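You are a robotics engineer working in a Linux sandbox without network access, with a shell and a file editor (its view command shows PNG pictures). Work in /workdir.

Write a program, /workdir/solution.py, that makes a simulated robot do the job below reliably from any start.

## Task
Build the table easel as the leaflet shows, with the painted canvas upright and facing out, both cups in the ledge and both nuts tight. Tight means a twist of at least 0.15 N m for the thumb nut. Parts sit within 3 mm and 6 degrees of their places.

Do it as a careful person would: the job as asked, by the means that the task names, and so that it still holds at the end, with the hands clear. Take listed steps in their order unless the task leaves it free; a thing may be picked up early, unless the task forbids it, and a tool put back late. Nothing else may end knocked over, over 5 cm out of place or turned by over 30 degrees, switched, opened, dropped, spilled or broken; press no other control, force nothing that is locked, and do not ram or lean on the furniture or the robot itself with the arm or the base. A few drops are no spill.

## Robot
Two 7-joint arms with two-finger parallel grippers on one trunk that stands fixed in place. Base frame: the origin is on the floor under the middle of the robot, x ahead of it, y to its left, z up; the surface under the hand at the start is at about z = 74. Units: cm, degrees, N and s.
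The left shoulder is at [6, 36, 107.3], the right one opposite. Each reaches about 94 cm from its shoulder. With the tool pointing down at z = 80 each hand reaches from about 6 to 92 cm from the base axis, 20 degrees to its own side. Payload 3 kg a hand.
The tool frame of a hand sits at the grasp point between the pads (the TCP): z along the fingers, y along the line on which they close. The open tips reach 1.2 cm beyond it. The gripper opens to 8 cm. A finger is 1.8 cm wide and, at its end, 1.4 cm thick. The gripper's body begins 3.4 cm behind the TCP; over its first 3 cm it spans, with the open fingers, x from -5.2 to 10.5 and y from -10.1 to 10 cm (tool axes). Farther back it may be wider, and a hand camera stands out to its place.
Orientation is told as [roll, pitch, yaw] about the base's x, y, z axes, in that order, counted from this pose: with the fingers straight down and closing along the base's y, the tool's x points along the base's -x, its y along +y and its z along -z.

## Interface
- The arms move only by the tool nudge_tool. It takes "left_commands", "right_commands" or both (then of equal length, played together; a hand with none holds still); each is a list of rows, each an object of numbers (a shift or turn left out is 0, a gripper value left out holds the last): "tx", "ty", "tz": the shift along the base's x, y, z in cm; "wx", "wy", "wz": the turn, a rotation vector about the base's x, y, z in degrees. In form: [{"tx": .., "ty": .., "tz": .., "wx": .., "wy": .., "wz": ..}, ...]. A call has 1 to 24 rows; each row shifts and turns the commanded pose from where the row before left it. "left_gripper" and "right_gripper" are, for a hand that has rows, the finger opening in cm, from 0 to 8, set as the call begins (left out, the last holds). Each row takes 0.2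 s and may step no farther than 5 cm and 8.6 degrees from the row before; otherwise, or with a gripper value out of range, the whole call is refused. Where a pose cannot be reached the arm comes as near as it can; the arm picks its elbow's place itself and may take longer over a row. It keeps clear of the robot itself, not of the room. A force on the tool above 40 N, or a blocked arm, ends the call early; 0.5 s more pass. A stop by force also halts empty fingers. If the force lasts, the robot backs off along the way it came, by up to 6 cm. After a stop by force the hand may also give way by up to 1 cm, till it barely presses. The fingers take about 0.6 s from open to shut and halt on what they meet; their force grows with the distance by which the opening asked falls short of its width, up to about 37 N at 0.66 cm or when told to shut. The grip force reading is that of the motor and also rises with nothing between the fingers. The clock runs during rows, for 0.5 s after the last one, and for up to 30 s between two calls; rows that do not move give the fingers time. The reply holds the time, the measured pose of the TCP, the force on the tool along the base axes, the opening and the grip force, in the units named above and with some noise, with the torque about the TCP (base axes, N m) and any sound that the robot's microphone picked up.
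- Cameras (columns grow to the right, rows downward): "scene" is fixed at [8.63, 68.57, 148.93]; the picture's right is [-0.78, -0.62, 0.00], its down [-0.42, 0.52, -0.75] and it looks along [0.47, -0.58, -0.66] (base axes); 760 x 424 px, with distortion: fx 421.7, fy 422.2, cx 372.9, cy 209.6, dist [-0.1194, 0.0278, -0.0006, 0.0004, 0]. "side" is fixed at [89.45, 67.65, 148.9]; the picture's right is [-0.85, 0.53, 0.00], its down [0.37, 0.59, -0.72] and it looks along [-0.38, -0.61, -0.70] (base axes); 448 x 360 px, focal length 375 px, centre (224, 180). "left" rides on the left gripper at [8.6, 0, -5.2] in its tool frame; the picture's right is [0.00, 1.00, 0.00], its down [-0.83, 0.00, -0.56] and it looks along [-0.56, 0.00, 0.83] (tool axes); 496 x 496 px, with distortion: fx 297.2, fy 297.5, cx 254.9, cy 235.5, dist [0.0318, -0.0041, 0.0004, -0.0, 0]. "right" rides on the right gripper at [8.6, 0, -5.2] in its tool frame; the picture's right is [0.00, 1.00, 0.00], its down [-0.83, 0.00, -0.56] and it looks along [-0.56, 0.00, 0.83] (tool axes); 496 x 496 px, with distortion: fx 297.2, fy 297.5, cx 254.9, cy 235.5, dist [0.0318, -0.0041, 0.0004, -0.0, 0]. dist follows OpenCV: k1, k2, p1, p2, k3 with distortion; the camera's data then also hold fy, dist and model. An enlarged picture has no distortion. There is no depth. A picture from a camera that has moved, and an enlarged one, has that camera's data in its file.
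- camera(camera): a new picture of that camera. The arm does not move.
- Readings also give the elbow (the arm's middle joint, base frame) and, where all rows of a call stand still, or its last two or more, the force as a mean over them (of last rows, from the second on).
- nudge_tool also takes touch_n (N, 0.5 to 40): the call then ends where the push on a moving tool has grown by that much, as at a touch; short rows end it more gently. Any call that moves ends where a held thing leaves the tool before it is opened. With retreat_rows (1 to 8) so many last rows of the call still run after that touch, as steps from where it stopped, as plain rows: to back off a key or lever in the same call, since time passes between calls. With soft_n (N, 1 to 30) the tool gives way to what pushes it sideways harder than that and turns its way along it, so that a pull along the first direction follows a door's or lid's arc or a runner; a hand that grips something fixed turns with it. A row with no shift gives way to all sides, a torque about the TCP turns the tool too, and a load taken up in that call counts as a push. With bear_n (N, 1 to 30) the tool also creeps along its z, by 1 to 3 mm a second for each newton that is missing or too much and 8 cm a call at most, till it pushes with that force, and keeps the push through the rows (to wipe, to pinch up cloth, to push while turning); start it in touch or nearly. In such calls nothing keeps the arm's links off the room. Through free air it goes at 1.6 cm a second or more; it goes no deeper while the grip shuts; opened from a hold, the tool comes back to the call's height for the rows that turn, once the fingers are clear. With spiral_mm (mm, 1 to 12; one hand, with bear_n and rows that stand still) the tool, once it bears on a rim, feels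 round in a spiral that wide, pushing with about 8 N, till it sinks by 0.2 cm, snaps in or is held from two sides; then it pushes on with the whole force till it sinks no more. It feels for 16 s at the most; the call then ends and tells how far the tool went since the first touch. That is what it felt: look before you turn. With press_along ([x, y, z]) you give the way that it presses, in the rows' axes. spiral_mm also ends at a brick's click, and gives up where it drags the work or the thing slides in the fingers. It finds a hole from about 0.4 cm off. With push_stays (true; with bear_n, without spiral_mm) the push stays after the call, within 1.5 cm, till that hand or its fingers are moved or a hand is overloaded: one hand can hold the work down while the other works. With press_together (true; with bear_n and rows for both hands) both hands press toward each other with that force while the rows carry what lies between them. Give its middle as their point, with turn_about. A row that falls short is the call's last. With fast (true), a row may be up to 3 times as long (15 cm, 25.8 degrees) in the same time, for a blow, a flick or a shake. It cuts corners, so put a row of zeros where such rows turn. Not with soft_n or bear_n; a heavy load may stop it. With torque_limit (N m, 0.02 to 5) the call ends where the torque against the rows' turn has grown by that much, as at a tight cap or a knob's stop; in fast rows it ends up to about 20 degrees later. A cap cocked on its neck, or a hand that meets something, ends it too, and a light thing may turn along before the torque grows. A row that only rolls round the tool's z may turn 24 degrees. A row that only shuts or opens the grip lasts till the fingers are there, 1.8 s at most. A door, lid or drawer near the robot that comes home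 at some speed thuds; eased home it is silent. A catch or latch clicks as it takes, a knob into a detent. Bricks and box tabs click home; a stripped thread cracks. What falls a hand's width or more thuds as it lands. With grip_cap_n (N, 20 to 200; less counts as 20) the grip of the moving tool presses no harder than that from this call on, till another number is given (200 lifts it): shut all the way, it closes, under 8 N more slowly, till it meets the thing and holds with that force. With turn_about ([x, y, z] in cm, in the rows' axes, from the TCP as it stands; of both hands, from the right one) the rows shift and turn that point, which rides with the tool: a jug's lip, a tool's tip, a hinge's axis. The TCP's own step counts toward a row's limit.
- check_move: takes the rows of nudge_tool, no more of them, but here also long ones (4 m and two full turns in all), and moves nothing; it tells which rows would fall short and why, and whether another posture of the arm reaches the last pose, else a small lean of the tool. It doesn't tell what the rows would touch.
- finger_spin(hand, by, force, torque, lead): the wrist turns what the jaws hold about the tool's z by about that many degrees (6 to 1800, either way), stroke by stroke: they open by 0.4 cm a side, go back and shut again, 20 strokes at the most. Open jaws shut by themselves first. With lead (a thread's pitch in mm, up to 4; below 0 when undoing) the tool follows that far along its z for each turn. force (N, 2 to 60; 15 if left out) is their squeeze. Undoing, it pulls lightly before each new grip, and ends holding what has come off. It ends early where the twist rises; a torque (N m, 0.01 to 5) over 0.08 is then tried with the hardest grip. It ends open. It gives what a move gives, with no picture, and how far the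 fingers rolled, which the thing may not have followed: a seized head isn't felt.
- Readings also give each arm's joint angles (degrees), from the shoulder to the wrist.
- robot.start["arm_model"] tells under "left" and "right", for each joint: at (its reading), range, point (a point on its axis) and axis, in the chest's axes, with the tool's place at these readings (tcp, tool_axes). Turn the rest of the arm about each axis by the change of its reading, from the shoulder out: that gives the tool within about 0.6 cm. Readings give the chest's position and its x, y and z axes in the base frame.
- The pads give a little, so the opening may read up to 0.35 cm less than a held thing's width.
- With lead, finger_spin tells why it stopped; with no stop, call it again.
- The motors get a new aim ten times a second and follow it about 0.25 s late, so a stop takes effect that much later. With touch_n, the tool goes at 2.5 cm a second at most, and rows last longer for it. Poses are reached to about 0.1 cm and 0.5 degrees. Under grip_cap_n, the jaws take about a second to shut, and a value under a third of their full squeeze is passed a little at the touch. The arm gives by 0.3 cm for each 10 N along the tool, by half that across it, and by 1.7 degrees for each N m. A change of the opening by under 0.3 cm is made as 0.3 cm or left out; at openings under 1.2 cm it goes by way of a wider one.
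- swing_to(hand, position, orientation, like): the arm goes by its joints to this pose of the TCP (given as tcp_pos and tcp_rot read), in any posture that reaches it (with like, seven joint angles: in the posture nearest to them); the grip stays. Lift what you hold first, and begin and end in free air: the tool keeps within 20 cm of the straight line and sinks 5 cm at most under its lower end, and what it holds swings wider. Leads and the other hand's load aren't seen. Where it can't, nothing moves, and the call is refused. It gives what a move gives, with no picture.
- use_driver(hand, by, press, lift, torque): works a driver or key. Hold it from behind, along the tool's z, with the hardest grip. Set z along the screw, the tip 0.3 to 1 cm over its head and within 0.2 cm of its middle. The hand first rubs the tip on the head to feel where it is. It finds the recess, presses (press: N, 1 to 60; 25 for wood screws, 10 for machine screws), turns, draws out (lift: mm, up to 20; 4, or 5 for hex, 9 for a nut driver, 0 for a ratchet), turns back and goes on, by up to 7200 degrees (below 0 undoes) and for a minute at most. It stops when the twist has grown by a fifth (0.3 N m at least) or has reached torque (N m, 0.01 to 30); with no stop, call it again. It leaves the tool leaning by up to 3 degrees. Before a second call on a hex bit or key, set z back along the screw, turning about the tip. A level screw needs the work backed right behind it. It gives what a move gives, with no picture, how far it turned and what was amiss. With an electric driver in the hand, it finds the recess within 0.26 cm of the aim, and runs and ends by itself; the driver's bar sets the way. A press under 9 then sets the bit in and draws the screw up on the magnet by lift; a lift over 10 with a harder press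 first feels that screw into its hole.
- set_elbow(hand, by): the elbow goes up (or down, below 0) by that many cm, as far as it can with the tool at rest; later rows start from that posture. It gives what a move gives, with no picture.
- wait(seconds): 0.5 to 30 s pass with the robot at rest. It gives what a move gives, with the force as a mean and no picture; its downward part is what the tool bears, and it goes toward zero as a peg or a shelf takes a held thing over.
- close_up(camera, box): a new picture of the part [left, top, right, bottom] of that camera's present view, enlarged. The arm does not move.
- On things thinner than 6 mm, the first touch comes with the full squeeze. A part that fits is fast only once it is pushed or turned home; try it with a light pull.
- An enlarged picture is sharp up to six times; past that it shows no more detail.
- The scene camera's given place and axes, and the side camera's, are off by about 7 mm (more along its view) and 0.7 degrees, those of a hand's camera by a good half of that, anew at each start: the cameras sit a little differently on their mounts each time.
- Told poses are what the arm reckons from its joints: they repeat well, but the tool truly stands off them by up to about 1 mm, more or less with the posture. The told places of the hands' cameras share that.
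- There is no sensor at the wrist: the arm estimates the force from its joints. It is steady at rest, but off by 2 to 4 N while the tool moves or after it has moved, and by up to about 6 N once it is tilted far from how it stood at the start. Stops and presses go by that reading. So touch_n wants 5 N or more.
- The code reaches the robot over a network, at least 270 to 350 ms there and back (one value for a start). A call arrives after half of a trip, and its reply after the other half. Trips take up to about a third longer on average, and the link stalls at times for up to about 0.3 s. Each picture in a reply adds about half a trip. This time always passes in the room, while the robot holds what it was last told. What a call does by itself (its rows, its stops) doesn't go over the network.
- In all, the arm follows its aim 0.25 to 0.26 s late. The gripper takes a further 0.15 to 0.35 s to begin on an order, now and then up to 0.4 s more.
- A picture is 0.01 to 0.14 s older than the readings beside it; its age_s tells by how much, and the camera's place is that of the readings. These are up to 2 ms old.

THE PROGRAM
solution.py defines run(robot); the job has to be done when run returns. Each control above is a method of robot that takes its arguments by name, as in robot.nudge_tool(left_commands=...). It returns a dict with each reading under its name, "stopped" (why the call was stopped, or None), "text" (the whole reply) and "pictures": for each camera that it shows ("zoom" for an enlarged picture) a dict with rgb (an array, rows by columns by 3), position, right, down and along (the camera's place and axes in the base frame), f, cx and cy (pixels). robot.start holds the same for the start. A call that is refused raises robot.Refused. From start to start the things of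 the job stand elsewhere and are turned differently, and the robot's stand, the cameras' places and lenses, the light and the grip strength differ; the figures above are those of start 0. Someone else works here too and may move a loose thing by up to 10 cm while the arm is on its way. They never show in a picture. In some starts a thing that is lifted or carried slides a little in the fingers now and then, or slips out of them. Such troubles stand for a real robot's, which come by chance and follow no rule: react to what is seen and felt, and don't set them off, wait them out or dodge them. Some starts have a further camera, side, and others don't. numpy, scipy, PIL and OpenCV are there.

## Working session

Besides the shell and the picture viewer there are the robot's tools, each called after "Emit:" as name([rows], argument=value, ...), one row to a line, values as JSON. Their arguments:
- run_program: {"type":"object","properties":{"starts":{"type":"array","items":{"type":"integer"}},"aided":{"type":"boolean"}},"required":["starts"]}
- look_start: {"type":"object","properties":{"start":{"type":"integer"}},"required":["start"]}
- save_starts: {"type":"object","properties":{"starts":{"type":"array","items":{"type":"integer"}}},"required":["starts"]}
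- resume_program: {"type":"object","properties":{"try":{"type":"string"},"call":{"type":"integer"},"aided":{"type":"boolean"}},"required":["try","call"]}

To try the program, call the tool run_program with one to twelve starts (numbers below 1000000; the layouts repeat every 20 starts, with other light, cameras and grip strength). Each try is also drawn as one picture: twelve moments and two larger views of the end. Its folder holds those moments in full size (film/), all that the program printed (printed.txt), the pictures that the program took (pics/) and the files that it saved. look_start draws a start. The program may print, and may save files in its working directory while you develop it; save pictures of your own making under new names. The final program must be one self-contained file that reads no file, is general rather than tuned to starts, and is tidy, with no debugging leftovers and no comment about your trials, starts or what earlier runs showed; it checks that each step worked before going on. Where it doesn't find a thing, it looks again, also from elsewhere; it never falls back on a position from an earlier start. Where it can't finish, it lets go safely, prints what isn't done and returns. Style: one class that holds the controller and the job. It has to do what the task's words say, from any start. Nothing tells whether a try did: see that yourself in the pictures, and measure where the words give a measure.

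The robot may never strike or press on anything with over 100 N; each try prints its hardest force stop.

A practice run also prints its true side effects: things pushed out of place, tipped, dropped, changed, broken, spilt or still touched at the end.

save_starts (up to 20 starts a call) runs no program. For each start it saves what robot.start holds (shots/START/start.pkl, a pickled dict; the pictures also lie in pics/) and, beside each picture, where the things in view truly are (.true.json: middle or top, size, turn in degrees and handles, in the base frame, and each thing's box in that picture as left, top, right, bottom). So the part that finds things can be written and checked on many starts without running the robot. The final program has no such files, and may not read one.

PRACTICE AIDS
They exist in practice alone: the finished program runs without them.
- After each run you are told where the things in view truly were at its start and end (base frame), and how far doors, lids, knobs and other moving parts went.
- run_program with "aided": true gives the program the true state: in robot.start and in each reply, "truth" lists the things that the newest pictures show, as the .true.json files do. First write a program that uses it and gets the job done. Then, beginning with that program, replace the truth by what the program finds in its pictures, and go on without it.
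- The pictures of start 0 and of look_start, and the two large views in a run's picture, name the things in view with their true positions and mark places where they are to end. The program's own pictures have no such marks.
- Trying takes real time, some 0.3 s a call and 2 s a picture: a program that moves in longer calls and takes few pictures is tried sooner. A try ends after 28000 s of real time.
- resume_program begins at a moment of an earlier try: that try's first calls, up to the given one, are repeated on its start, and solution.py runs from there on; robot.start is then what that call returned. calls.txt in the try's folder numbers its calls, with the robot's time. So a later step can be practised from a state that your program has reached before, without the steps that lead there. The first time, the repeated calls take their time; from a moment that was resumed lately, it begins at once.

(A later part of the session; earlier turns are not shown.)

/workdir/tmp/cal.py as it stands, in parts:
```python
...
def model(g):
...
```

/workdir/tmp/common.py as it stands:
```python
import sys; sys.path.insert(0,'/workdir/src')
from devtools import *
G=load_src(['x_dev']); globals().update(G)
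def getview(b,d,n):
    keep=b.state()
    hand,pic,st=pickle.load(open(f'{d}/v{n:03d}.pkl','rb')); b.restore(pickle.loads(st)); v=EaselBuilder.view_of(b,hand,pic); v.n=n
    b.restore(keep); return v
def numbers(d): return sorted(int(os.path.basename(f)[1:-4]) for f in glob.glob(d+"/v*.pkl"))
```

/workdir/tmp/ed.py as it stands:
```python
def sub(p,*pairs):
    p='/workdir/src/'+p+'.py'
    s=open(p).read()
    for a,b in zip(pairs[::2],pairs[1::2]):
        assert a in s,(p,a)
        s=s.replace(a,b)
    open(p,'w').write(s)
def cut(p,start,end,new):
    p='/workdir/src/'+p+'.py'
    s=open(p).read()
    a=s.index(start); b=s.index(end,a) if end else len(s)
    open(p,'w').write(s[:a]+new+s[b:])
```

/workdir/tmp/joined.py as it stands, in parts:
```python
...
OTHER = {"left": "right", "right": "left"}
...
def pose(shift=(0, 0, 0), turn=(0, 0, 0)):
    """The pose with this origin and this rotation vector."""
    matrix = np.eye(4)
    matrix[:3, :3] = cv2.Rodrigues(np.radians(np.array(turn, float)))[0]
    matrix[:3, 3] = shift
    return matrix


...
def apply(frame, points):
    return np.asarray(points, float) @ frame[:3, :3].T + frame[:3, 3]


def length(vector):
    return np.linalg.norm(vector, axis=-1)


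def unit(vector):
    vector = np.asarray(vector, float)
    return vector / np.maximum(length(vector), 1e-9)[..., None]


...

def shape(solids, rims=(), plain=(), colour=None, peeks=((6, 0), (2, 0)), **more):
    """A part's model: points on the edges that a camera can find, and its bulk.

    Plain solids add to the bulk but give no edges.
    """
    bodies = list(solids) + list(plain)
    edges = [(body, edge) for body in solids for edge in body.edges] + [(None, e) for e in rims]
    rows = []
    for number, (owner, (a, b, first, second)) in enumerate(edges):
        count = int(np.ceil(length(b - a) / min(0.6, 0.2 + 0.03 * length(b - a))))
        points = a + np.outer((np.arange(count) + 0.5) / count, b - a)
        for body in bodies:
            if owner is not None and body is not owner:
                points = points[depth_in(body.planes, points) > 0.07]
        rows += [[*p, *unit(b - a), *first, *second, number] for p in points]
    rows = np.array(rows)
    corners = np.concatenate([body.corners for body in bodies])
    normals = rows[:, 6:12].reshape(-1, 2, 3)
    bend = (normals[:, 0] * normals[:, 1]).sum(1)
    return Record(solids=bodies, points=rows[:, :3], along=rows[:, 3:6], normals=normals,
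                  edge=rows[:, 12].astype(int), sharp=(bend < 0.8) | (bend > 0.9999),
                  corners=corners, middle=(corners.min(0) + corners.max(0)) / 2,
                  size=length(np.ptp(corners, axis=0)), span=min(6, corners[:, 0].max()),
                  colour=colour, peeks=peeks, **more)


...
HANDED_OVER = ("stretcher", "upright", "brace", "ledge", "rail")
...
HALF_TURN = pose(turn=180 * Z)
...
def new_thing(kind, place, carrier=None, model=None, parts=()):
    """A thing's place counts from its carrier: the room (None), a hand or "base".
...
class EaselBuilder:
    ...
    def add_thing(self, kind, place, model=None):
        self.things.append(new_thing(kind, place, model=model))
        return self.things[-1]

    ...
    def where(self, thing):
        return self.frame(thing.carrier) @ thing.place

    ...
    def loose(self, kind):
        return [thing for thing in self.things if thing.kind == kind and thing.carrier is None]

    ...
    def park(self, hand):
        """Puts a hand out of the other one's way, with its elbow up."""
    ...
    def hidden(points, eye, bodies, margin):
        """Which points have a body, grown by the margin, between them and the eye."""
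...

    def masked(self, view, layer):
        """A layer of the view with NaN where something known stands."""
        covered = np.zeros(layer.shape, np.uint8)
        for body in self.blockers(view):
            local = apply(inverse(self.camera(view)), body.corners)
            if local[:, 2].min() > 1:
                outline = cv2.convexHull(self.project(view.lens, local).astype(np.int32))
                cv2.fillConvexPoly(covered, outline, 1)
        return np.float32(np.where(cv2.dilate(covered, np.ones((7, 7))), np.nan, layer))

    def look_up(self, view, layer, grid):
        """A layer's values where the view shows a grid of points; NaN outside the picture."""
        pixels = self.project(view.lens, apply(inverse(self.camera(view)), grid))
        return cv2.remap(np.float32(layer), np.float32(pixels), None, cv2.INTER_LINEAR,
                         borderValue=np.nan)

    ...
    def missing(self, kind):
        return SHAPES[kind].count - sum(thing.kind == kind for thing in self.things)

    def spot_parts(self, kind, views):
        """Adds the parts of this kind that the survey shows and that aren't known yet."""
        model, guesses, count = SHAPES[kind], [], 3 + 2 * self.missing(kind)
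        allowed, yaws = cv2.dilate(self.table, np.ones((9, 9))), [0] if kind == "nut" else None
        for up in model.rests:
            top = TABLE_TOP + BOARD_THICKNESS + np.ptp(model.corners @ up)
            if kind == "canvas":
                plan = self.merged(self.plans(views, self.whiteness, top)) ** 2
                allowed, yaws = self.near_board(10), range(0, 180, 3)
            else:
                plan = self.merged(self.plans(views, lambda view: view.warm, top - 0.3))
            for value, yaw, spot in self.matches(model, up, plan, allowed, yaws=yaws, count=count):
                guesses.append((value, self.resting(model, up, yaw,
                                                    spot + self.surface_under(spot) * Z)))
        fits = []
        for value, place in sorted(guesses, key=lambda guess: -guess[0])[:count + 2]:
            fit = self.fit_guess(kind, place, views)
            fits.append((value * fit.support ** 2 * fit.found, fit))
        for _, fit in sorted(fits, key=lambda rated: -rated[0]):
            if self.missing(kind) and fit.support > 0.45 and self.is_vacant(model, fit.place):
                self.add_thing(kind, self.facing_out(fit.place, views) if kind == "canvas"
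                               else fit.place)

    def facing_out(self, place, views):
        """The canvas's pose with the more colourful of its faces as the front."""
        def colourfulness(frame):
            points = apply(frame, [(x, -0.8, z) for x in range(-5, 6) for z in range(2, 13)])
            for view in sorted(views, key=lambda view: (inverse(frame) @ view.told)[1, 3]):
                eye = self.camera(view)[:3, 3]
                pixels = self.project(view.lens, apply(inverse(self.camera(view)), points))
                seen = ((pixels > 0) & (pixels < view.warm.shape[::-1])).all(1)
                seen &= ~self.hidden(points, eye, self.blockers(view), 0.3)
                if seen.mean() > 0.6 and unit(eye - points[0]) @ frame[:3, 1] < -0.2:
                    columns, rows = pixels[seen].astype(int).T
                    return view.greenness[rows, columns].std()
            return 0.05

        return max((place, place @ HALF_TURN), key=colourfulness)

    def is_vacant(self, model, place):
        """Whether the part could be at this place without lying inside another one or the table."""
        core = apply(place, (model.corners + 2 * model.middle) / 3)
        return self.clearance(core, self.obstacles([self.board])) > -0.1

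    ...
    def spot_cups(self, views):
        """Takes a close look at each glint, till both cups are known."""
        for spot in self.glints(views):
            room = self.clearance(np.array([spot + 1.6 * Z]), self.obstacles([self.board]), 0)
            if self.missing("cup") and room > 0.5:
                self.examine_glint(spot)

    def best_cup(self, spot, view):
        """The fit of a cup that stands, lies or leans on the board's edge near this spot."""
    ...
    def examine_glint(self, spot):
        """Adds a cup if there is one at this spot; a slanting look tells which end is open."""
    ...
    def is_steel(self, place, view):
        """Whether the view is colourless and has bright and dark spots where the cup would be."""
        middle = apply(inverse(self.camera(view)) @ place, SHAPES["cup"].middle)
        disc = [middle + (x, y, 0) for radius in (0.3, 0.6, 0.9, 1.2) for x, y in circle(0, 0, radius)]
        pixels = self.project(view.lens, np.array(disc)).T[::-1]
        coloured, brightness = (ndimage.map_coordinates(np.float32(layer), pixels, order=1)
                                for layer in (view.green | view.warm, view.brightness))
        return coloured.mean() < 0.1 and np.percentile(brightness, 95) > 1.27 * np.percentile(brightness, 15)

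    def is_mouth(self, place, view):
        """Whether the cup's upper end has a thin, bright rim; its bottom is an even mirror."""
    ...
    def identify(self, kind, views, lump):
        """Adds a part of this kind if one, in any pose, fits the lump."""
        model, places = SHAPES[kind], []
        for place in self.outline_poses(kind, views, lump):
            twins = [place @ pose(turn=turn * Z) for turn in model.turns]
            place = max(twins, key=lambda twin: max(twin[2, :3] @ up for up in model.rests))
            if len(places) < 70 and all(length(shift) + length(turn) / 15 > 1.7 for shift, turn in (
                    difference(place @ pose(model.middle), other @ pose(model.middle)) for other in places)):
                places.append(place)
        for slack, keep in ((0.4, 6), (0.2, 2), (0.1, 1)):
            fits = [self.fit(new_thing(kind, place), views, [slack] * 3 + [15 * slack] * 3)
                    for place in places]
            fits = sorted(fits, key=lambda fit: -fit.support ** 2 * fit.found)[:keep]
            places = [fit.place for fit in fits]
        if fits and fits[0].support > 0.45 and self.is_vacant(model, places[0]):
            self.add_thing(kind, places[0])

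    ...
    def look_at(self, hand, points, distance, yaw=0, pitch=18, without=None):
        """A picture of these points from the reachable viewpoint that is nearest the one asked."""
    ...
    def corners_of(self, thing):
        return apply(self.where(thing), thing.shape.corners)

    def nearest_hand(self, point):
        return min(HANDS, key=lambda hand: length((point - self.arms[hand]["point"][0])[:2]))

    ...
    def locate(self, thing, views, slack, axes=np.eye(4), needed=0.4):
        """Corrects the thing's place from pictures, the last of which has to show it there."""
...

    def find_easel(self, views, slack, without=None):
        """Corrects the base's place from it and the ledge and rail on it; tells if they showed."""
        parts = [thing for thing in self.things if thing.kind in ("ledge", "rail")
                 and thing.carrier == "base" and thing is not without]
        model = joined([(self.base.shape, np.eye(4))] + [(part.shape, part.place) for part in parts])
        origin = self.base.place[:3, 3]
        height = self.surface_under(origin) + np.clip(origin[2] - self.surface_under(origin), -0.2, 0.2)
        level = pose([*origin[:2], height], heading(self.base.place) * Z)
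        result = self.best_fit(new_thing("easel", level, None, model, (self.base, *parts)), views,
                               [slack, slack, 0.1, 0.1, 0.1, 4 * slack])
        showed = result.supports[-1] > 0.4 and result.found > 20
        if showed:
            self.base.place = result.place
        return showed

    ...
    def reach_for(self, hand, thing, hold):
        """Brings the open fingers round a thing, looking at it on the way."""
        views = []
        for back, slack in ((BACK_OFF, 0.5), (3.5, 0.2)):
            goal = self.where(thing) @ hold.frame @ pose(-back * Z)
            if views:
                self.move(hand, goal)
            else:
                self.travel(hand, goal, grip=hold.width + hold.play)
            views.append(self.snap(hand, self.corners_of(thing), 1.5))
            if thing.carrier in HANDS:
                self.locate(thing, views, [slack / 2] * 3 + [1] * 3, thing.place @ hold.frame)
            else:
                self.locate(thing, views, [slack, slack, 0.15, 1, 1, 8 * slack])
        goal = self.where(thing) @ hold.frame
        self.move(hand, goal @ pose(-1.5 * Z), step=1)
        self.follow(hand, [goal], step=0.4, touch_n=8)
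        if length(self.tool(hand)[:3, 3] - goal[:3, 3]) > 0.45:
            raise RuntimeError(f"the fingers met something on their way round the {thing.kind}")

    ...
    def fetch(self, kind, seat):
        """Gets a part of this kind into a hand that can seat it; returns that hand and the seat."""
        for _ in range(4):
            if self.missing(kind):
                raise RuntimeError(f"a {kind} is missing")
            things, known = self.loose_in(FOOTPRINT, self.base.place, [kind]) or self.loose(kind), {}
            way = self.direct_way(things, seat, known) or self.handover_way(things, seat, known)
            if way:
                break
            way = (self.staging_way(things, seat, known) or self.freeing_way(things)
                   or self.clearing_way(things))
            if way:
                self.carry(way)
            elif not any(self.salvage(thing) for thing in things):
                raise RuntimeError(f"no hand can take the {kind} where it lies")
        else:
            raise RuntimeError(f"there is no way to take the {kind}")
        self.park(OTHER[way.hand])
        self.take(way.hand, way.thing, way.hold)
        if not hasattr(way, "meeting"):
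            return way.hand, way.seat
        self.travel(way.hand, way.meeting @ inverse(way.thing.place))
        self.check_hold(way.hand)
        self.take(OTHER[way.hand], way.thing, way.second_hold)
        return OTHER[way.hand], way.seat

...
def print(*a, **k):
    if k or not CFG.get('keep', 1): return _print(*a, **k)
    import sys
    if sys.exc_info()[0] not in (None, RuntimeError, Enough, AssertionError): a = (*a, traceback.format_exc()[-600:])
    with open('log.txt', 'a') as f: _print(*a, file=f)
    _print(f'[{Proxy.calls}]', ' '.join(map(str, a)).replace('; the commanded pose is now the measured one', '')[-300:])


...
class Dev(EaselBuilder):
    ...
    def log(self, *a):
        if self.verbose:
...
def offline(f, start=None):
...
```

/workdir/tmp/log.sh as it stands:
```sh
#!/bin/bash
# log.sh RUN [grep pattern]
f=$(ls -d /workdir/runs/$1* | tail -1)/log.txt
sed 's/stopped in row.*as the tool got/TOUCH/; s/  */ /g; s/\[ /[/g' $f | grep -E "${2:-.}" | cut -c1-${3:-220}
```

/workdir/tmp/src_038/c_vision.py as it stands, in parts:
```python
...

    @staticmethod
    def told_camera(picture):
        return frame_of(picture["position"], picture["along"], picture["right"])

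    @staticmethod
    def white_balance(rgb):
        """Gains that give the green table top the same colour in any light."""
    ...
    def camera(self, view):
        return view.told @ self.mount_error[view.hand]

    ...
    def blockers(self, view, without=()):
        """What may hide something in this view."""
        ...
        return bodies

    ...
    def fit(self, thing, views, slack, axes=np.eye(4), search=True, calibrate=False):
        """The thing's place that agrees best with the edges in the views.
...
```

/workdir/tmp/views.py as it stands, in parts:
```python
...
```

View /workdir/tmp/a.png

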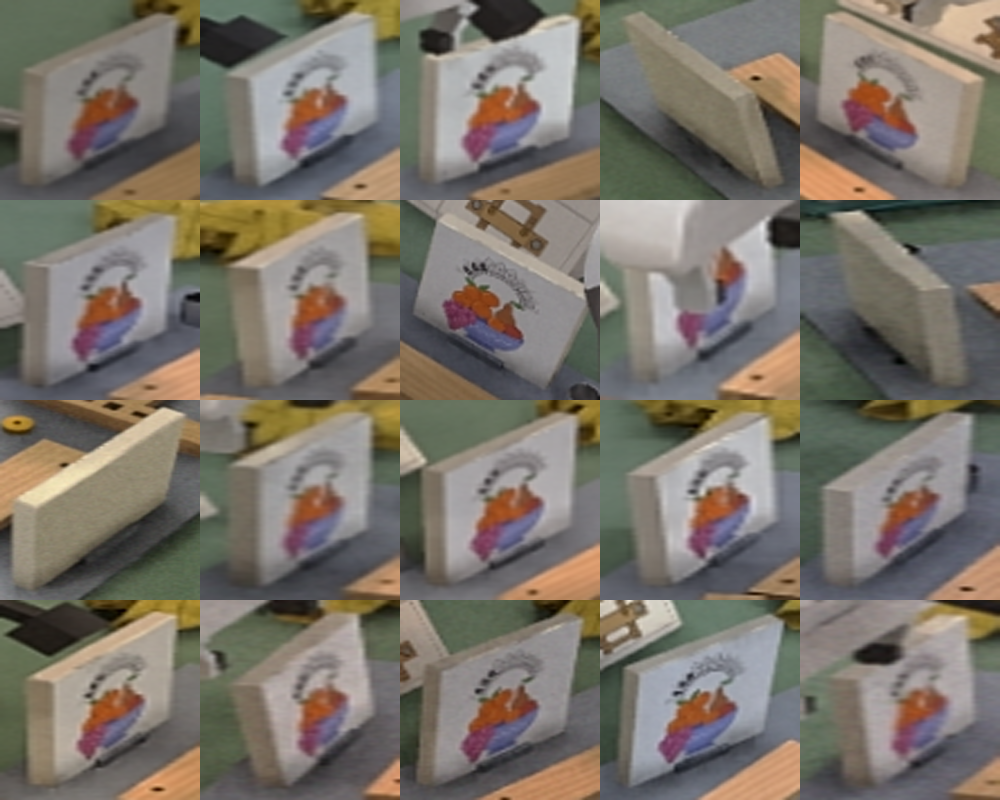

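```bash
cd /workdir/tmp; cat > e.py <<'E'
from ed import *
sub('a_model',
'''def shape(solids, rims=(), plain=(), colour=None, peeks=((6, 0), (2, 0)), **more):''',
'''def look_alikes(model):
    """The turns that leave a part's bulk where it is, but not its holes and tenons."""
    corners, found = model.solids[0].corners, [np.eye(4)]
    middle, size = (corners.min(0) + corners.max(0)) / 2, np.ptp(corners, axis=0)
    for rotation in Rotation.create_group("O").as_rotvec(degrees=True):
        turn = pose(middle, rotation) @ pose(-middle)
        if np.allclose(np.abs(turn[:3, :3]) @ size, size, atol=0.35) and not any(
                np.allclose(other @ pose(turn=angle * Z), turn, atol=0.01)
                for other in found for angle in model.turns):
            found.append(turn)
    return found


def shape(solids, rims=(), plain=(), colour=None, peeks=((6, 0), (2, 0)), **more):''')
sub('d_find',
'''        for up in model.rests:
            top =''','''        for up in model.rests if len(self.calibrated) == 2 else model.rests[:1]:
            top =''',
'''                self.add_thing(kind, self.facing_out(fit.place, views) if kind == "canvas"
                               else fit.place)
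''','''                self.add_thing(kind, fit.place)
''',
'''            if self.missing("cup") and room > 0.5:
                self.examine_glint(spot)
''','''            if self.missing("cup") and room > 0.5:
                with contextlib.suppress(RuntimeError):
                    self.examine_glint(spot)
''',
'''        """Whether the view is colourless and has bright and dark spots where the cup would be."""
''','''        """Whether the view is grey with bright spots where the cup would be; it mirrors the table."""
''',
'''        coloured, brightness = (ndimage.map_coordinates(np.float32(layer), pixels, order=1)
                                for layer in (view.green | view.warm, view.brightness))
        return coloured.mean() < 0.1 and np.percentile(brightness, 95) > 1.27 * np.percentile(brightness, 15)
''','''        coloured, brightness = (ndimage.map_coordinates(np.float32(layer), pixels, order=1)
                                for layer in (view.green / 5 + view.warm, view.brightness))
        bright, dark = np.percentile(brightness, (95, 15))
        return coloured.mean() < 0.11 and bright > 1.25 * dark
''')
cut('d_find','    def facing_out(','    def is_vacant(','')
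sub('f_handle',
'''    def find_easel(self''','''    def check_way_round(self, thing, views):
        """Makes sure that a part doesn't lie another way round, which looks alike from afar."""
        fits = [self.fit(new_thing(thing.kind, thing.place @ turn, thing.carrier, parts=[thing]),
                         views, [0.2, 0.2, 0.3, 1, 1, 1]) for turn in look_alikes(thing.shape)]
        best = max(fits, key=self.merit)
        known = self.fit(thing, views, [0.05] * 6, search=False)
        if best.support > 0.55 and self.merit(best) > 1.1 * max(map(self.merit, (known, fits[0]))):
            thing.place = best.place
            raise RuntimeError(f"the {thing.kind} lies another way round")

    def find_front(self, canvas):
        """Looks at one face of the canvas, and takes the painted one for its front."""
        hand = self.nearest_hand(canvas.place[:3, 3])
        self.park(OTHER[hand])
        for yaw in (0, 60, -60):
            view = self.look_at(hand, self.corners_of(canvas), 32, yaw, -15, canvas)
            self.locate(canvas, [view], [0.3, 0.3, 0.1, 1, 1, 2])
            sight = unit(self.camera(view)[:3, 3] - canvas.place[:3, 3]) @ canvas.place[:3, 1]
            facing = canvas.place if sight < 0 else canvas.place @ HALF_TURN
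            face = apply(facing, [[(x, -0.8, z) for x in range(-5, 6)] for z in range(2, 13)])
            tints = self.look_up(view, self.masked(view, view.greenness, [canvas]), face)
            if abs(sight) > 0.3 and np.isfinite(tints).mean() > 0.6:
                canvas.place = facing if np.nanstd(tints) > 0.03 else facing @ HALF_TURN
                return
        raise RuntimeError("the canvas's faces are not in view")

    def find_easel(self''',
'''                self.locate(thing, views, [slack, slack, 0.15, 1, 1, 8 * slack])
''','''                self.locate(thing, views, [slack, slack, 0.15, 1, 1, 8 * slack])
            if thing.kind in HANDED_OVER:
                self.check_way_round(thing, views)
''',
'''                raise RuntimeError(f"a {kind} is missing")
''','''                raise RuntimeError(f"a {kind} is missing")
            if kind == "canvas":
                self.find_front(self.loose(kind)[0])
''')
sub('d_find','''    def masked(self, view, layer):''','''    def masked(self, view, layer, without=()):''',
'''        for body in self.blockers(view):
            local''','''        for body in self.blockers(view, without):
            local''',
'value * fit.support ** 2 * fit.found','value * self.merit(fit)')
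sub('d_search','sorted(fits, key=lambda fit: -fit.support ** 2 * fit.found)','sorted(fits, key=self.merit, reverse=True)')
open('/workdir/src/c_vision.py','a').write('''
    @staticmethod
    def merit(fit):
        """How well a fit does against others: many edges found, and few missed."""
        return fit.support ** 2 * fit.found
''')
E
python3 e.py; cd ..; cat src/devtools.py
```

```text
import sys,pickle,json,glob,os,time
def load_src(names=None):
    src=''.join(open(f).read() for f in sorted(glob.glob('/workdir/src/[a-m]_*.py')))
    for n in names or []: src+='\n\n'+open(f'/workdir/src/{n}.py').read()
    g={'__name__':'sol'}; exec(compile(src,'/workdir/tmp/joined.py','exec'),g); open('/workdir/tmp/joined.py','w').write(src); return g
class FakeRobot:
    class Refused(Exception): pass
    def __init__(s,i): s.start=pickle.load(open(f'/workdir/shots/{i%20}/start.pkl','rb'))
sys.path.insert(0,'/workdir/tmp')
from truth import truth
def load_survey(b,f):
    vs=[]
    for hand,lens,frames in pickle.load(open(f,'rb')):
        b.readings=dict(b.readings)
        for h in ('left','right'):
            T=frames[h]; b.readings[h+'_tcp_pos']=T[:3,3]
            from scipy.spatial.transform import Rotation
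            import numpy as np
            b.readings[h+'_tcp_rot']=Rotation.from_matrix(T[:3,:3]@np.diag([-1,1,-1])).as_euler('xyz',degrees=True)
        vs.append(b.view_of(hand,lens))
    return vs
```

```bash
cd /workdir/tmp; cat > e.py <<'E'
from ed import *
sub('d_find','''    def masked(self, view, layer, without=()):''','''    def masked(self, view, layer):''',
'''        for body in self.blockers(view, without):
            local''','''        for body in self.blockers(view):
            local''')
cut('f_handle','            sight = unit(self.camera(view)[:3, 3] - canvas','        raise RuntimeError("the canvas\'s faces',
'''            eye = self.camera(view)[:3, 3]
            slant = unit(eye - canvas.place[:3, 3]) @ canvas.place[:3, 1]
            facing = canvas.place if slant < 0 else canvas.place @ HALF_TURN
            face = apply(facing, [(x, -0.8, z) for x in range(-5, 6) for z in range(2, 13)])
            tints = self.look_up(view, view.greenness, face[None])[0]
            tints = tints[np.isfinite(tints) & ~self.hidden(face, eye, self.blockers(view, [canvas]), 0.5)]
            if abs(slant) > 0.3 and len(tints) > 0.6 * len(face):
                canvas.place = facing if tints.std() > 0.03 else facing @ HALF_TURN
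                return
''')
E
python3 e.py; cd ..; export OMP_NUM_THREADS=1; cat > tmp/twin.py <<'E'
from common import *
import re
from multiprocessing import Pool
def job(a):
    d,ns,kind,at=a; out=[]; views=[]
    for n in ns:
        b=offline(f'{d}/v{n:03d}.pkl'); b.verbose=0; views=[getview(b,d,k) for k in ns if k<=n]
        ths=[t for t in b.things if t.kind==kind and t.carrier!='base']
        if not ths: return out
        th=min(ths,key=lambda t:length(apply(b.where(t),t.shape.middle)-at))
        if th.carrier==views[-1].hand: return out
        try: b.locate(th,views,[.25,.25,.25,1,1,1] if th.carrier else [.5,.5,.15,1,1,4])
        except RuntimeError: return out
        fits = [b.fit(new_thing(th.kind, th.place @ turn, th.carrier, parts=[th]), views, [0.2, 0.2, 0.3, 1, 1, 1]) for turn in look_alikes(th.shape)]
        known = b.fit(th, views, [0.05] * 6, search=False); k=max(known,fits[0],key=b.merit); best=max(fits[1:],key=b.merit)
        out.append(f'{b.merit(best)/max(b.merit(k),1e-3):.2f} {d[-3:]}:{n} {kind}@{th.carrier} view{len(views)} id {k.support:.2f} {k.found:.0f} alt {best.support:.2f} {best.found:.0f}')
    return out
if __name__=='__main__':
    jobs=[]
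    for d in sorted(sum([glob.glob(f'/workdir/runs/{r}*') for r in sys.argv[1:]],[])):
        ns=numbers(d)
        for l in open(d+'/log.txt'):
            m=re.match(r'\[(\d+)\] take (\w+) (\w+) at \[(.*?)\]',l)
            if m and m[2] in HANDED_OVER:
                at=np.array(m[4].split(),float); nn=[n for n in ns if int(m[1])<n<int(m[1])+9][:2]
                if nn: jobs.append((d,nn,m[2],at))
    with Pool(2) as p:
        for r in p.imap(job,jobs):
            if r: print(*r,sep='\n',flush=True)
E
time python3 tmp/twin.py 039 037 > tmp/f1.txt; wc -l tmp/f1.txt; sort -rn tmp/f1.txt | head -50
```

```text
870 tmp/f1.txt
4.54 169:117 stretcher@None view2 id 0.54 82 alt 0.72 208
3.20 169:115 stretcher@None view1 id 0.64 42 alt 0.74 99
2.89 183:222 stretcher@None view2 id 0.64 84 alt 0.69 211
2.08 183:220 stretcher@None view1 id 0.70 46 alt 0.68 102
1.76 194:887 rail@None view1 id 0.82 63 alt 0.88 96
1.70 194:1148 rail@None view2 id 0.89 108 alt 0.93 167
1.70 194:1146 rail@None view1 id 0.90 55 alt 0.94 87
1.58 194:700 rail@None view2 id 0.88 137 alt 0.92 201
1.57 194:835 rail@None view2 id 0.92 111 alt 0.95 163
1.53 194:698 rail@None view1 id 0.92 64 alt 0.94 94
1.49 194:833 rail@None view1 id 0.92 56 alt 0.93 80
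1.47 183:205 stretcher@None view2 id 0.74 89 alt 0.69 152
1.44 194:889 rail@None view2 id 0.92 151 alt 0.93 212
1.32 194:1019 rail@None view2 id 1.00 173 alt 0.99 233
1.25 194:1017 rail@None view1 id 0.99 83 alt 0.96 111
1.13 183:203 stretcher@None view1 id 0.79 50 alt 0.67 78
1.00 183:866 rail@None view2 id 1.00 49 alt 1.00 49
1.00 183:864 rail@None view1 id 1.00 24 alt 1.00 24
1.00 183:841 rail@None view2 id 0.97 49 alt 0.97 49
1.00 183:839 rail@None view1 id 1.00 25 alt 1.00 25
0.95 185:360 brace@None view1 id 0.89 58 alt 0.83 63
0.88 185:362 brace@None view2 id 0.90 106 alt 0.84 107
0.83 169:811 brace@None view1 id 0.81 49 alt 0.81 40
0.77 185:498 brace@right view1 id 0.91 37 alt 0.83 34
0.72 183:415 brace@left view1 id 0.95 38 alt 0.84 35
0.72 169:813 brace@None view2 id 0.80 89 alt 0.76 70
0.72 163:438 brace@right view1 id 0.94 39 alt 0.83 36
0.68 168:746 brace@right view1 id 0.94 38 alt 0.82 33
0.67 171:348 brace@right view1 id 0.96 53 alt 0.83 47
0.65 169:480 brace@left view1 id 0.86 35 alt 0.73 32
0.64 192:309 brace@left view1 id 0.96 39 alt 0.81 35
0.64 183:880 rail@left view2 id 0.90 149 alt 0.70 155
0.64 183:878 rail@left view1 id 0.88 71 alt 0.69 74
0.63 195:525 brace@None view1 id 0.86 45 alt 0.75 38
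0.63 168:814 brace@right view1 id 0.96 38 alt 0.81 33
0.62 191:533 brace@right view1 id 0.96 39 alt 0.81 34
0.62 182:911 rail@None view1 id 0.91 70 alt 0.69 75
0.62 169:651 brace@None view1 id 0.91 48 alt 0.80 39
0.62 168:622 brace@left view1 id 0.90 36 alt 0.75 32
0.61 167:366 brace@left view1 id 1.00 40 alt 0.84 35
0.61 160:304 brace@left view1 id 1.00 40 alt 0.84 35
0.60 191:710 rail@None view2 id 0.99 167 alt 0.75 174
0.60 169:555 brace@right view1 id 0.94 39 alt 0.79 33
0.60 166:314 brace@left view1 id 0.97 39 alt 0.81 33
0.59 195:256 brace@left view1 id 0.94 38 alt 0.78 33
0.59 188:728 rail@None view2 id 0.99 158 alt 0.94 103
0.59 188:709 rail@None view2 id 0.91 126 alt 0.87 81
0.59 183:522 brace@left view1 id 0.95 38 alt 0.79 32
0.59 182:913 rail@None view2 id 0.94 150 alt 0.70 157
0.59 170:542 brace@right view1 id 0.91 37 alt 0.75 32
real	5m8.482s
user	10m3.382s
sys	0m4.674s
```

```bash
cd /workdir; for s in 182 191 193; do echo "=== $s"; bash tmp/log.sh 039_start$s . 230 | grep -v " fit \|== " | grep -B5 -A3 "no clear route\|did not go in\|come tight"; done; echo === 184;  bash tmp/log.sh 039_start184 . 200 | grep -B9 "easel is not"
```

```text
=== 182
[420] cannot follow right to [52. 26. 87.] top 109 right hand would fall short: row 15, 16, 17, 18, 19, 20, 21, 22, 23, 24 (row 15: joint 1 at its end (1 is at the shoulder); short by 1.0 cm and 11.0 degrees; another posture of th
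[421] cannot follow right to [52. 26. 87.] top 111 right hand would fall short: row 11, 12, 13, 14, 15, 16, 17 (row 11: joint 1 at its end (1 is at the shoulder); short by 1.3 cm and 15.0 degrees; another posture of the arm reache
[422] cannot follow right to [52. 26. 87.] top 108 right hand would fall short: row 19, 20, 21 (row 19: joint 1 at its end (1 is at the shoulder); short by 2.8 cm and 4.0 degrees; another posture of the arm reaches the last pose)
[423] cannot follow right to [52. 26. 87.] top 108 right hand would fall short: row 19, 20, 21, 22 (row 19: joint 1 at its end (1 is at the shoulder); short by 0.6 cm and 1.0 degrees; another posture of the arm reaches the last po
[424] cannot follow right to [52. 26. 87.] top 109 right hand would fall short: row 20, 21, 22, 23 (row 20: joint 1 at its end (1 is at the shoulder); short by 4.4 cm and 0.0 degrees; another posture of the arm reaches the last po
Trouble: the right hand has no clear route.
[424] free_hands
[431] nudge_tool right {'touch_n': 5} -> TOUCH F [0.5, 0.7, -1.2] at [51.43 -16.21 77.36] op 1.36
[457] missing []
--
[671] missing []
[673] take ledge left at [66.6 50.5 76.4] z [-0. -0. -1.] x [-0.92 -0.39 0. ]
[689] nudge_tool left {'touch_n': 5} -> TOUCH F [1.5, -0.6, 1.1] at [66.69 47.55 76.57] op 5.59
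[691] take ledge left at [72.7 44.9 76.5] z [-0.39 0.17 -0.9 ] x [0.84 -0.34 -0.43]
[726] nudge_tool left {'touch_n': 6} -> TOUCH F [1.2, 1.4, 1.3] at [57.56 30.67 83.22] op 5.59
Trouble: the ledge did not go in.
[794] free_hands
[799] nudge_tool left {'touch_n': 5} -> TOUCH F [1.4, 1.2, 0.5] at [72.97 31.62 76.67] op 5.59
[823] missing []
=== 191
[1087] cannot follow right to [60. 5. 112.] top 116 right hand would fall short: row 7, 10, 11, 12 (row 7: joint 1 at its end (1 is at the shoulder); short by 2.2 cm and 0.0 degrees; another posture of the arm reaches the last pos
[1088] cannot follow right to [60. 5. 112.] top 120 right hand would fall short: row 7, 8, 9, 15 (row 7: joint 1 at its end (1 is at the shoulder); short by 0.9 cm and 0.0 degrees; another posture of the arm reaches the last pose)
[1089] cannot follow right to [60. 5. 112.] top 113 right hand would fall short: row 6, 7, 8 (row 6: joint 1 at its end (1 is at the shoulder); short by 0.6 cm and 0.0 degrees; another posture of the arm reaches the last pose)
[1090] cannot follow right to [60. 5. 112.] top 116 right hand would fall short: row 9, 10, 11 (row 9: joint 1 at its end (1 is at the shoulder); short by 0.6 cm and 0.0 degrees; another posture of the arm reaches the last pose)
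[1091] cannot follow right to [60. 5. 112.] top 120 right hand would fall short: row 12, 13, 14 (row 12: joint 1 at its end (1 is at the shoulder); short by 0.6 cm and 0.0 degrees; another posture of the arm reaches the last pose)
Trouble: the right hand has no clear route.
[1091] free_hands
[1124] missing []
[1125] take cup left at [46.9 3.8 77.6] z [-0.22 0.63 -0.74] x [0.24 -0.7 -0.67]
=== 193
[419] cannot follow right to [48. 19. 87.] top 102 right hand would fall short: row 20, 21, 22 (row 20: joint 1 at its end (1 is at the shoulder); short by 2.3 cm and 6.0 degrees; another posture of the arm reaches the last pose)
[420] cannot follow right to [48. 19. 87.] top 103 right hand would fall short: row 19, 20, 21, 22 (row 19: joint 1 at its end (1 is at the shoulder); short by 0.5 cm and 5.0 degrees; another posture of the arm reaches the last po
[421] cannot follow right to [48. 19. 87.] top 102 right hand would fall short: row 21, 22 (row 21: joint 1, 2 at its end (1 is at the shoulder); short by 1.9 cm and 0.0 degrees; another posture of the arm reaches the last pose)
[422] cannot follow right to [48. 19. 87.] top 102 right hand would fall short: row 22, 23 (row 22: joint 1, 2 at its end (1 is at the shoulder); short by 1.9 cm and 0.0 degrees; another posture of the arm reaches the last pose)
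[423] cannot follow right to [48. 19. 87.] top 103 right hand would fall short: row 22, 23 (row 22: joint 1, 2 at its end (1 is at the shoulder); short by 2.0 cm and 0.0 degrees; another posture of the arm reaches the last pose)
Trouble: the right hand has no clear route.
[423] free_hands
[429] nudge_tool right {'touch_n': 5} -> TOUCH F [-1.5, 0.7, 0.4] at [71.63 -15.16 77.35] op 1.36
[455] missing []
--
Trouble: the left hand did not arrive (the held thing left the tool).
[1021] free_hands
[1044] missing []
[1046] take nut left at [53.5 2.9 76.4] z [0. -0. -1.] x [-0.47 0.88 -0. ]
[1091] finger_spin left {'hand': 'left', 'by': 900, 'lead': 1, 'force': 20, 'torque': 0.23} -> the twist at the wrist rose to the torque asked for F [0.0, 1.6, -0.1] at [54.38 30.7 100.6 ] op 3.75
Trouble: the nut does not come tight.
[1130] free_hands
[1155] missing []
[1175] finger_spin left {'hand': 'left', 'by': 900, 'lead': 1, 'force': 20, 'torque': 0.23} -> the twist at the wrist rose to the torque asked for F [-0.1, 2.4, -0.2] at [54.96 31.17 100.48] op 3.78
=== 184
[684] missing []
[684] == t684 cpu 223
[685] inspect canvas [0. -0.06 -0. ] [-0.2 0.1 0.2]
[686] take rail right at [60.8 -6.8 76.4] z [0. -0. -1.] x [0. -1. 0.]
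[702] fit easel@None v702 sup [0 0 0] n=0 d [0. 0. 0.] [0. 0. 0.] sd 
[702] fit easel@None v702 sup [0 0 0] n=0 d [0. 0. 0.] [0. 0. 0.] sd 
[702] fit easel@None v702 sup [0 0 0] n=0 d [0. 0. 0.] [0. 0. 0.] sd 
[702] fit upright@base v702 sup [0 0 0] n=0 d [0. 0. 0.] [0. 0. 0.] sd 
[702] fit upright@base v702 sup [0 0 0] n=0 d [0. 0. 0.] [0. 0. 0.] sd 
Trouble: the easel is not where it was expected.
--
[733] missing []
[733] == t733 cpu 229
[734] inspect canvas [0.1 -0.03 0. ] [-0. -0.2 0.3]
[735] take rail right at [60.2 -7.4 76.4] z [-0. 0. -1.] x [0.01 -1. -0. ]
[751] fit easel@None v751 sup [0 0 0] n=0 d [0. 0. 0.] [0. 0. 0.] sd 
[751] fit easel@None v751 sup [0 0 0] n=0 d [0. 0. 0.] [0. 0. 0.] sd 
[751] fit easel@None v751 sup [0 0 0] n=0 d [0. 0. 0.] [0. 0. 0.] sd 
[751] fit upright@base v751 sup [0 0 0] n=0 d [0. 0. 0.] [0. 0. 0.] sd 
[751] fit upright@base v751 sup [0 0 0] n=0 d [0. 0. 0.] [0. 0. 0.] sd 
Trouble: the easel is not where it was expected.
```

```bash
cd /workdir; export OMP_NUM_THREADS=1; bash tmp/log.sh 039_start182 . 260 | grep -v "== " | sed -n '/^\[38[0-9]\]/,/^\[424\]/p' | head -20;  bash tmp/log.sh 039_start193 . 260 | grep -v "== " | sed -n '/^\[3[89][0-9]\]/,/^\[405\]/p' | head -12; bash tmp/log.sh 039_start193 . 200 | sed -n '/^\[1046\]/,/^\[1180\]/p'; python3 - <<'E'
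import sys; sys.path.insert(0,'tmp')
from common import *
print([n for n in numbers('runs/039_start184') if 684<n<760])
print([n for n in numbers('runs/039_start182') if 690<n<800])
print([n for n in numbers('runs/039_start193') if 1046<n<1190])
E
```

```text
[391] cannot follow right to [48. 19. 87.] top 103 right hand would fall short: row 16, 17, 18, 19, 20, 21, 22 (row 16: joint 1 at its end (1 is at the shoulder); short by 1.1 cm and 11.0 degrees; another posture of the arm reaches the last pose)
[392] cannot follow right to [48. 19. 87.] top 107 right hand would fall short: row 17, 18, 19, 20, 21, 22, 23, 24 (row 17: joint 1 at its end (1 is at the shoulder); short by 0.9 cm and 10.0 degrees; another posture of the arm reaches the last pose)
[393] cannot follow right to [48. 19. 87.] top 111 right hand would fall short: row 12, 13, 14, 15, 16, 17 (row 12: joint 1 at its end (1 is at the shoulder); short by 0.8 cm and 7.0 degrees; another posture of the arm reaches the last pose)
[394] cannot follow right to [48. 19. 87.] top 102 right hand would fall short: row 15, 16, 17, 18, 19 (row 15: joint 1 at its end (1 is at the shoulder); short by 1.2 cm and 10.0 degrees; another posture of the arm reaches the last pose)
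[395] cannot follow right to [48. 19. 87.] top 102 right hand would fall short: row 15, 16, 17, 18, 19, 20 (row 15: joint 1 at its end (1 is at the shoulder); short by 1.1 cm and 9.0 degrees; another posture of the arm reaches the last pose)
[396] cannot follow right to [48. 19. 87.] top 103 right hand would fall short: row 15, 16, 17, 18, 19, 20, 21 (row 15: joint 1 at its end (1 is at the shoulder); short by 0.4 cm and 4.0 degrees; another posture of the arm reaches the last pose)
[397] cannot follow right to [48. 19. 87.] top 103 right hand would fall short: row 16, 17, 18, 19, 20, 21, 22, 23 (row 16: joint 1 at its end (1 is at the shoulder); short by 0.5 cm and 4.0 degrees; another posture of the arm reaches the last pose)
[398] cannot follow right to [48. 19. 87.] top 107 right hand would fall short: row 12, 13, 14, 15, 16, 17 (row 12: joint 1 at its end (1 is at the shoulder); short by 0.9 cm and 7.0 degrees; another posture of the arm reaches the last pose)
[399] cannot follow right to [48. 19. 87.] top 111 right hand would fall short: row 13, 14, 15, 16, 17, 18 (row 13: joint 1 at its end (1 is at the shoulder); short by 1.4 cm and 11.0 degrees; another posture of the arm reaches the last pose)
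[400] cannot follow right to [48. 19. 87.] top 103 right hand would fall short: row 17, 18, 19, 20, 21 (row 17: joint 1 at its end (1 is at the shoulder); short by 1.1 cm and 8.0 degrees; another posture of the arm reaches the last pose)
[401] cannot follow right to [48. 19. 87.] top 103 right hand would fall short: row 17, 18, 19, 20, 21, 22 (row 17: joint 1 at its end (1 is at the shoulder); short by 0.9 cm and 7.0 degrees; another posture of the arm reaches the last pose)
[402] cannot follow right to [48. 19. 87.] top 103 right hand would fall short: row 16, 17, 18, 19, 20, 21, 22 (row 16: joint 1 at its end (1 is at the shoulder); short by 0.4 cm and 2.0 degrees; another posture of the arm reaches the last pose)
[1046] take nut left at [53.5 2.9 76.4] z [0. -0. -1.] x [-0.47 0.88 -0. ]
[1050] fit nut@None v1050 sup [0.47] n=41 d [0.04 0.11 0.19] [-0.3 -3.9 0.6] sd [0.01 0.02 0.03]
[1062] fit easel@None v1062 sup [0.37 0.62] n=202 d [0.07 -0.02 0.11] [-0. -0.1 -0.5] sd [0.01 0.01 0.01]
[1062] fit easel@None v1062 sup [0.42 0.63] n=205 d [0.07 -0.02 0.1 ] [-0. -0.2 -0.5] sd [0.01 0.01 0.02]
[1066] fit easel@None v1066 sup [0.28 0.63 0.14 0.69] n=383 d [-0.09 -0.04 0.02] [0.1 -0.1 0.1] sd [0.01 0.01 0.01]
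[1066] fit easel@None v1066 sup [0.21 0.65 0.21 0.71] n=394 d [-0.08 -0.04 0.02] [0.2 -0.2 0.1] sd [0.01 0.01 0.01]
[1068] fit easel@None v1068 sup [0.36 0.64 0.12 0.71 0.72] n=566 d [-0.01 0. -0.02] [0.2 -0.3 -0.1] sd [0.01 0.01 0.01]
[1068] fit easel@None v1068 sup [0.32 0.65 0.23 0.72 0.73] n=572 d [-0.01 0. -0.01] [0.3 -0.2 -0.1] sd [0.01 0.01 0.01]
[1084] fit nut@base v1084 sup [0.17] n=21 d [-0.01 -0.02 -0.01] [0.1 0.5 -0. ] sd [0.03 0.01 0.03]
[1089] fit nut@base v1089 sup [0.32] n=38 d [0.19 0.1 -0.21] [-0.6 0. 0. ] sd [0.01 0.01 0.01]
[1091] finger_spin left {'hand': 'left', 'by': 900, 'lead': 1, 'force': 20, 'torque': 0.23} -> the twist at the wrist rose to the torque asked for F [0.0, 1.6, -0.1] at [54.38 30.7 100.6 ] op 3.75
[1092] fit nut@base v1092 sup [0.35] n=42 d [0.06 0.02 -0.06] [0.8 0.1 0. ] sd [0.01 0. 0.01]
[1097] fit nut@base v1097 sup [0.12] n=14 d [-0.04 -0.05 -0.04] [0. 0.2 0. ] sd [0.01 0.03 0.02]
[1107] fit nut@base v1107 sup [0.18] n=21 d [-0. 0.01 0.01] [-0. 0.1 -0. ] sd [0.01 0.02 0.01]
[1117] fit nut@base v1117 sup [0.18] n=22 d [-0. 0.04 0.03] [0.1 -0.2 -0. ] sd [0.01 0.02 0.02]
[1122] fit nut@base v1122 sup [0.26] n=32 d [-0.01 0.03 0.05] [0.4 -0.1 -0. ] sd [0.01 0.02 0.01]
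Trouble: the nut does not come tight.
[1130] free_hands
[1155] fit cup@None v1152 sup [0.74 0.42 0.59] n=178 d [0.18 -0.09 0.03] [-0.4 -0. 0.6] sd [0.02 0.01 0.04]
[1155] fit cup@None v1149 sup [0.47 0.7 0.69] n=236 d [-0.19 -0.05 -0.06] [-1.7 -0.1 0.2] sd [0.01 0.03 0.04]
[1155] missing []
[1155] == t1155 cpu 289
[1166] fit nut@base v1166 sup [0.13] n=17 d [0.02 0.06 0.06] [-0.1 -0.1 -0. ] sd [0.01 0.02 0.02]
[1171] fit nut@base v1171 sup [0.1] n=13 d [-0.04 -0.01 0.05] [0. 0.3 0. ] sd [0.04 0.01 0.03]
[1175] finger_spin left {'hand': 'left', 'by': 900, 'lead': 1, 'force': 20, 'torque': 0.23} -> the twist at the wrist rose to the torque asked for F [-0.1, 2.4, -0.2] at [54.96 31.17 100.48] op 3.78
[1181] fit nut@base v1181 sup [0.29] n=32 d [0.01 -0.03 -0.02] [-0.5 0.2 0. ] sd [0. 0.02 0.01]
[1185] finger_spin left {'hand': 'left', 'by': 900, 'lead': 1, 'force': 20, 'torque': 0.23} -> the twist at the wrist rose to the torque asked for F [-0.5, 1.5, -2.2] at [54.72 31.25 100.46] op 3.74
[1189] inspect nut [0.06 0.04 0.04] [0.4 0.2 0. ]
[1189] == 12 cpu 293
[1191] take cup right at [53.1 6. 77.7] z [-0.29 0.41 -0.87] x [0.5 -0.71 -0.5 ]
[1205] fit cup@right v1205 sup [0.17] n=14 d [0.08 -0.01 -0.03] [0. 0.4 -0.1] sd [0.02 0.01 0.02]
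[1221] inspect cup [0. -0.01 -0.09] [-0.1 -2.5 0. ]
[1221] == 13 cpu 299
[1223] take cup left at [56.2 -23. 75.6] z [-0. -0.01 -1. ] x [0.02 1. -0.01]
[1240] nudge_tool left {'touch_n': 5} -> TOUCH F [-0.9, 1.7, 0.9] at [49.25 -4.09 76.46] op 2.89
[1242] take cup left at [49.1 -5.2 76.5] z [0.01 0.67 -0.74] x [0.01 0.74 0.67]
[1245] fit cup@None v1245 sup [0.45] n=54 d [-0.08 -0.06 0.09] [0.5 -0.2 -0.9] sd [0.01 0.01 0.02]
[1268] nudge_tool left {'touch_n': 6} -> TOUCH F [2.3, 1.8, -1.3] at [54.14 36.07 85.66] op 2.93
[1270] nudge_tool left {'touch_n': 6} -> TOUCH F [2.3, 2.4, -1.9] at [54.12 36.09 85.67] op 2.93
[1272] nudge_tool left {'touch_n': 6} -> TOUCH F [1.5, 1.2, -2.3] at [54.1 36.05 85.67] op 2.93
[1293] inspect cup [-0.04 0.02 -0.03] [0.9 2.3 -0.1]
[1293] == 14 cpu 325
[1293] free_hands
FINISHED
[0] [685, 689, 691, 696, 699, 700, 701, 702, 705, 715, 718, 721, 727, 730, 733, 734, 738, 740, 745, 748, 749, 750, 751, 754]
[0] [695, 697, 702, 706, 707, 709, 710, 712, 715, 717, 719, 721, 723, 725, 727, 729, 731, 735, 736, 738, 739, 741, 746, 748, 750, 752, 754, 756, 758, 760, 762, 766, 767, 769, 770, 772, 777, 779, 781, 783, 785, 787, 789, 791, 793, 796]
[0] [1050, 1052, 1057, 1060, 1061, 1062, 1064, 1065, 1066, 1068, 1072, 1078, 1080, 1084, 1089, 1092, 1097, 1102, 1107, 1112, 1117, 1122, 1127, 1138, 1141, 1144, 1149, 1152, 1155, 1160, 1162, 1166, 1171, 1176, 1181, 1186, 1189]
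```

```bash
cd /workdir; export OMP_NUM_THREADS=1; python3 tmp/views.py 039_start184 4 696 699 700 701 702 705 745 751; cp tmp/a.png tmp/b.png; python3 tmp/views.py 039_start193 4 1080 1084 1089 1092 1097 1107 1122 1127; python3 -c "
import cv2,numpy as np
cv2.imwrite('tmp/a.png',np.vstack([cv2.imread('tmp/b.png'),cv2.imread('tmp/a.png')]))"; grep -n "finger_spin" runs/039_start193/calls.txt | tail -18 | cut -c1-260
```

```text
995:995 2103.9 s finger_spin
999:999 2137.4 s finger_spin
1073:1073 2291.2 s finger_spin
1083:1083 2370.1 s finger_spin
1088:1088 2438.6 s finger_spin
1091:1091 2454.4 s finger_spin
1096:1096 2529.4 s finger_spin
1101:1101 2600.3 s finger_spin
1106:1106 2671.8 s finger_spin
1111:1111 2743.6 s finger_spin
1116:1116 2818.6 s finger_spin
1121:1121 2883.5 s finger_spin
1126:1126 2959.2 s finger_spin
1165:1165 3085.1 s finger_spin
1170:1170 3154.8 s finger_spin
1175:1175 3187.4 s finger_spin
1180:1180 3261.2 s finger_spin
1185:1185 3340.2 s finger_spin
```

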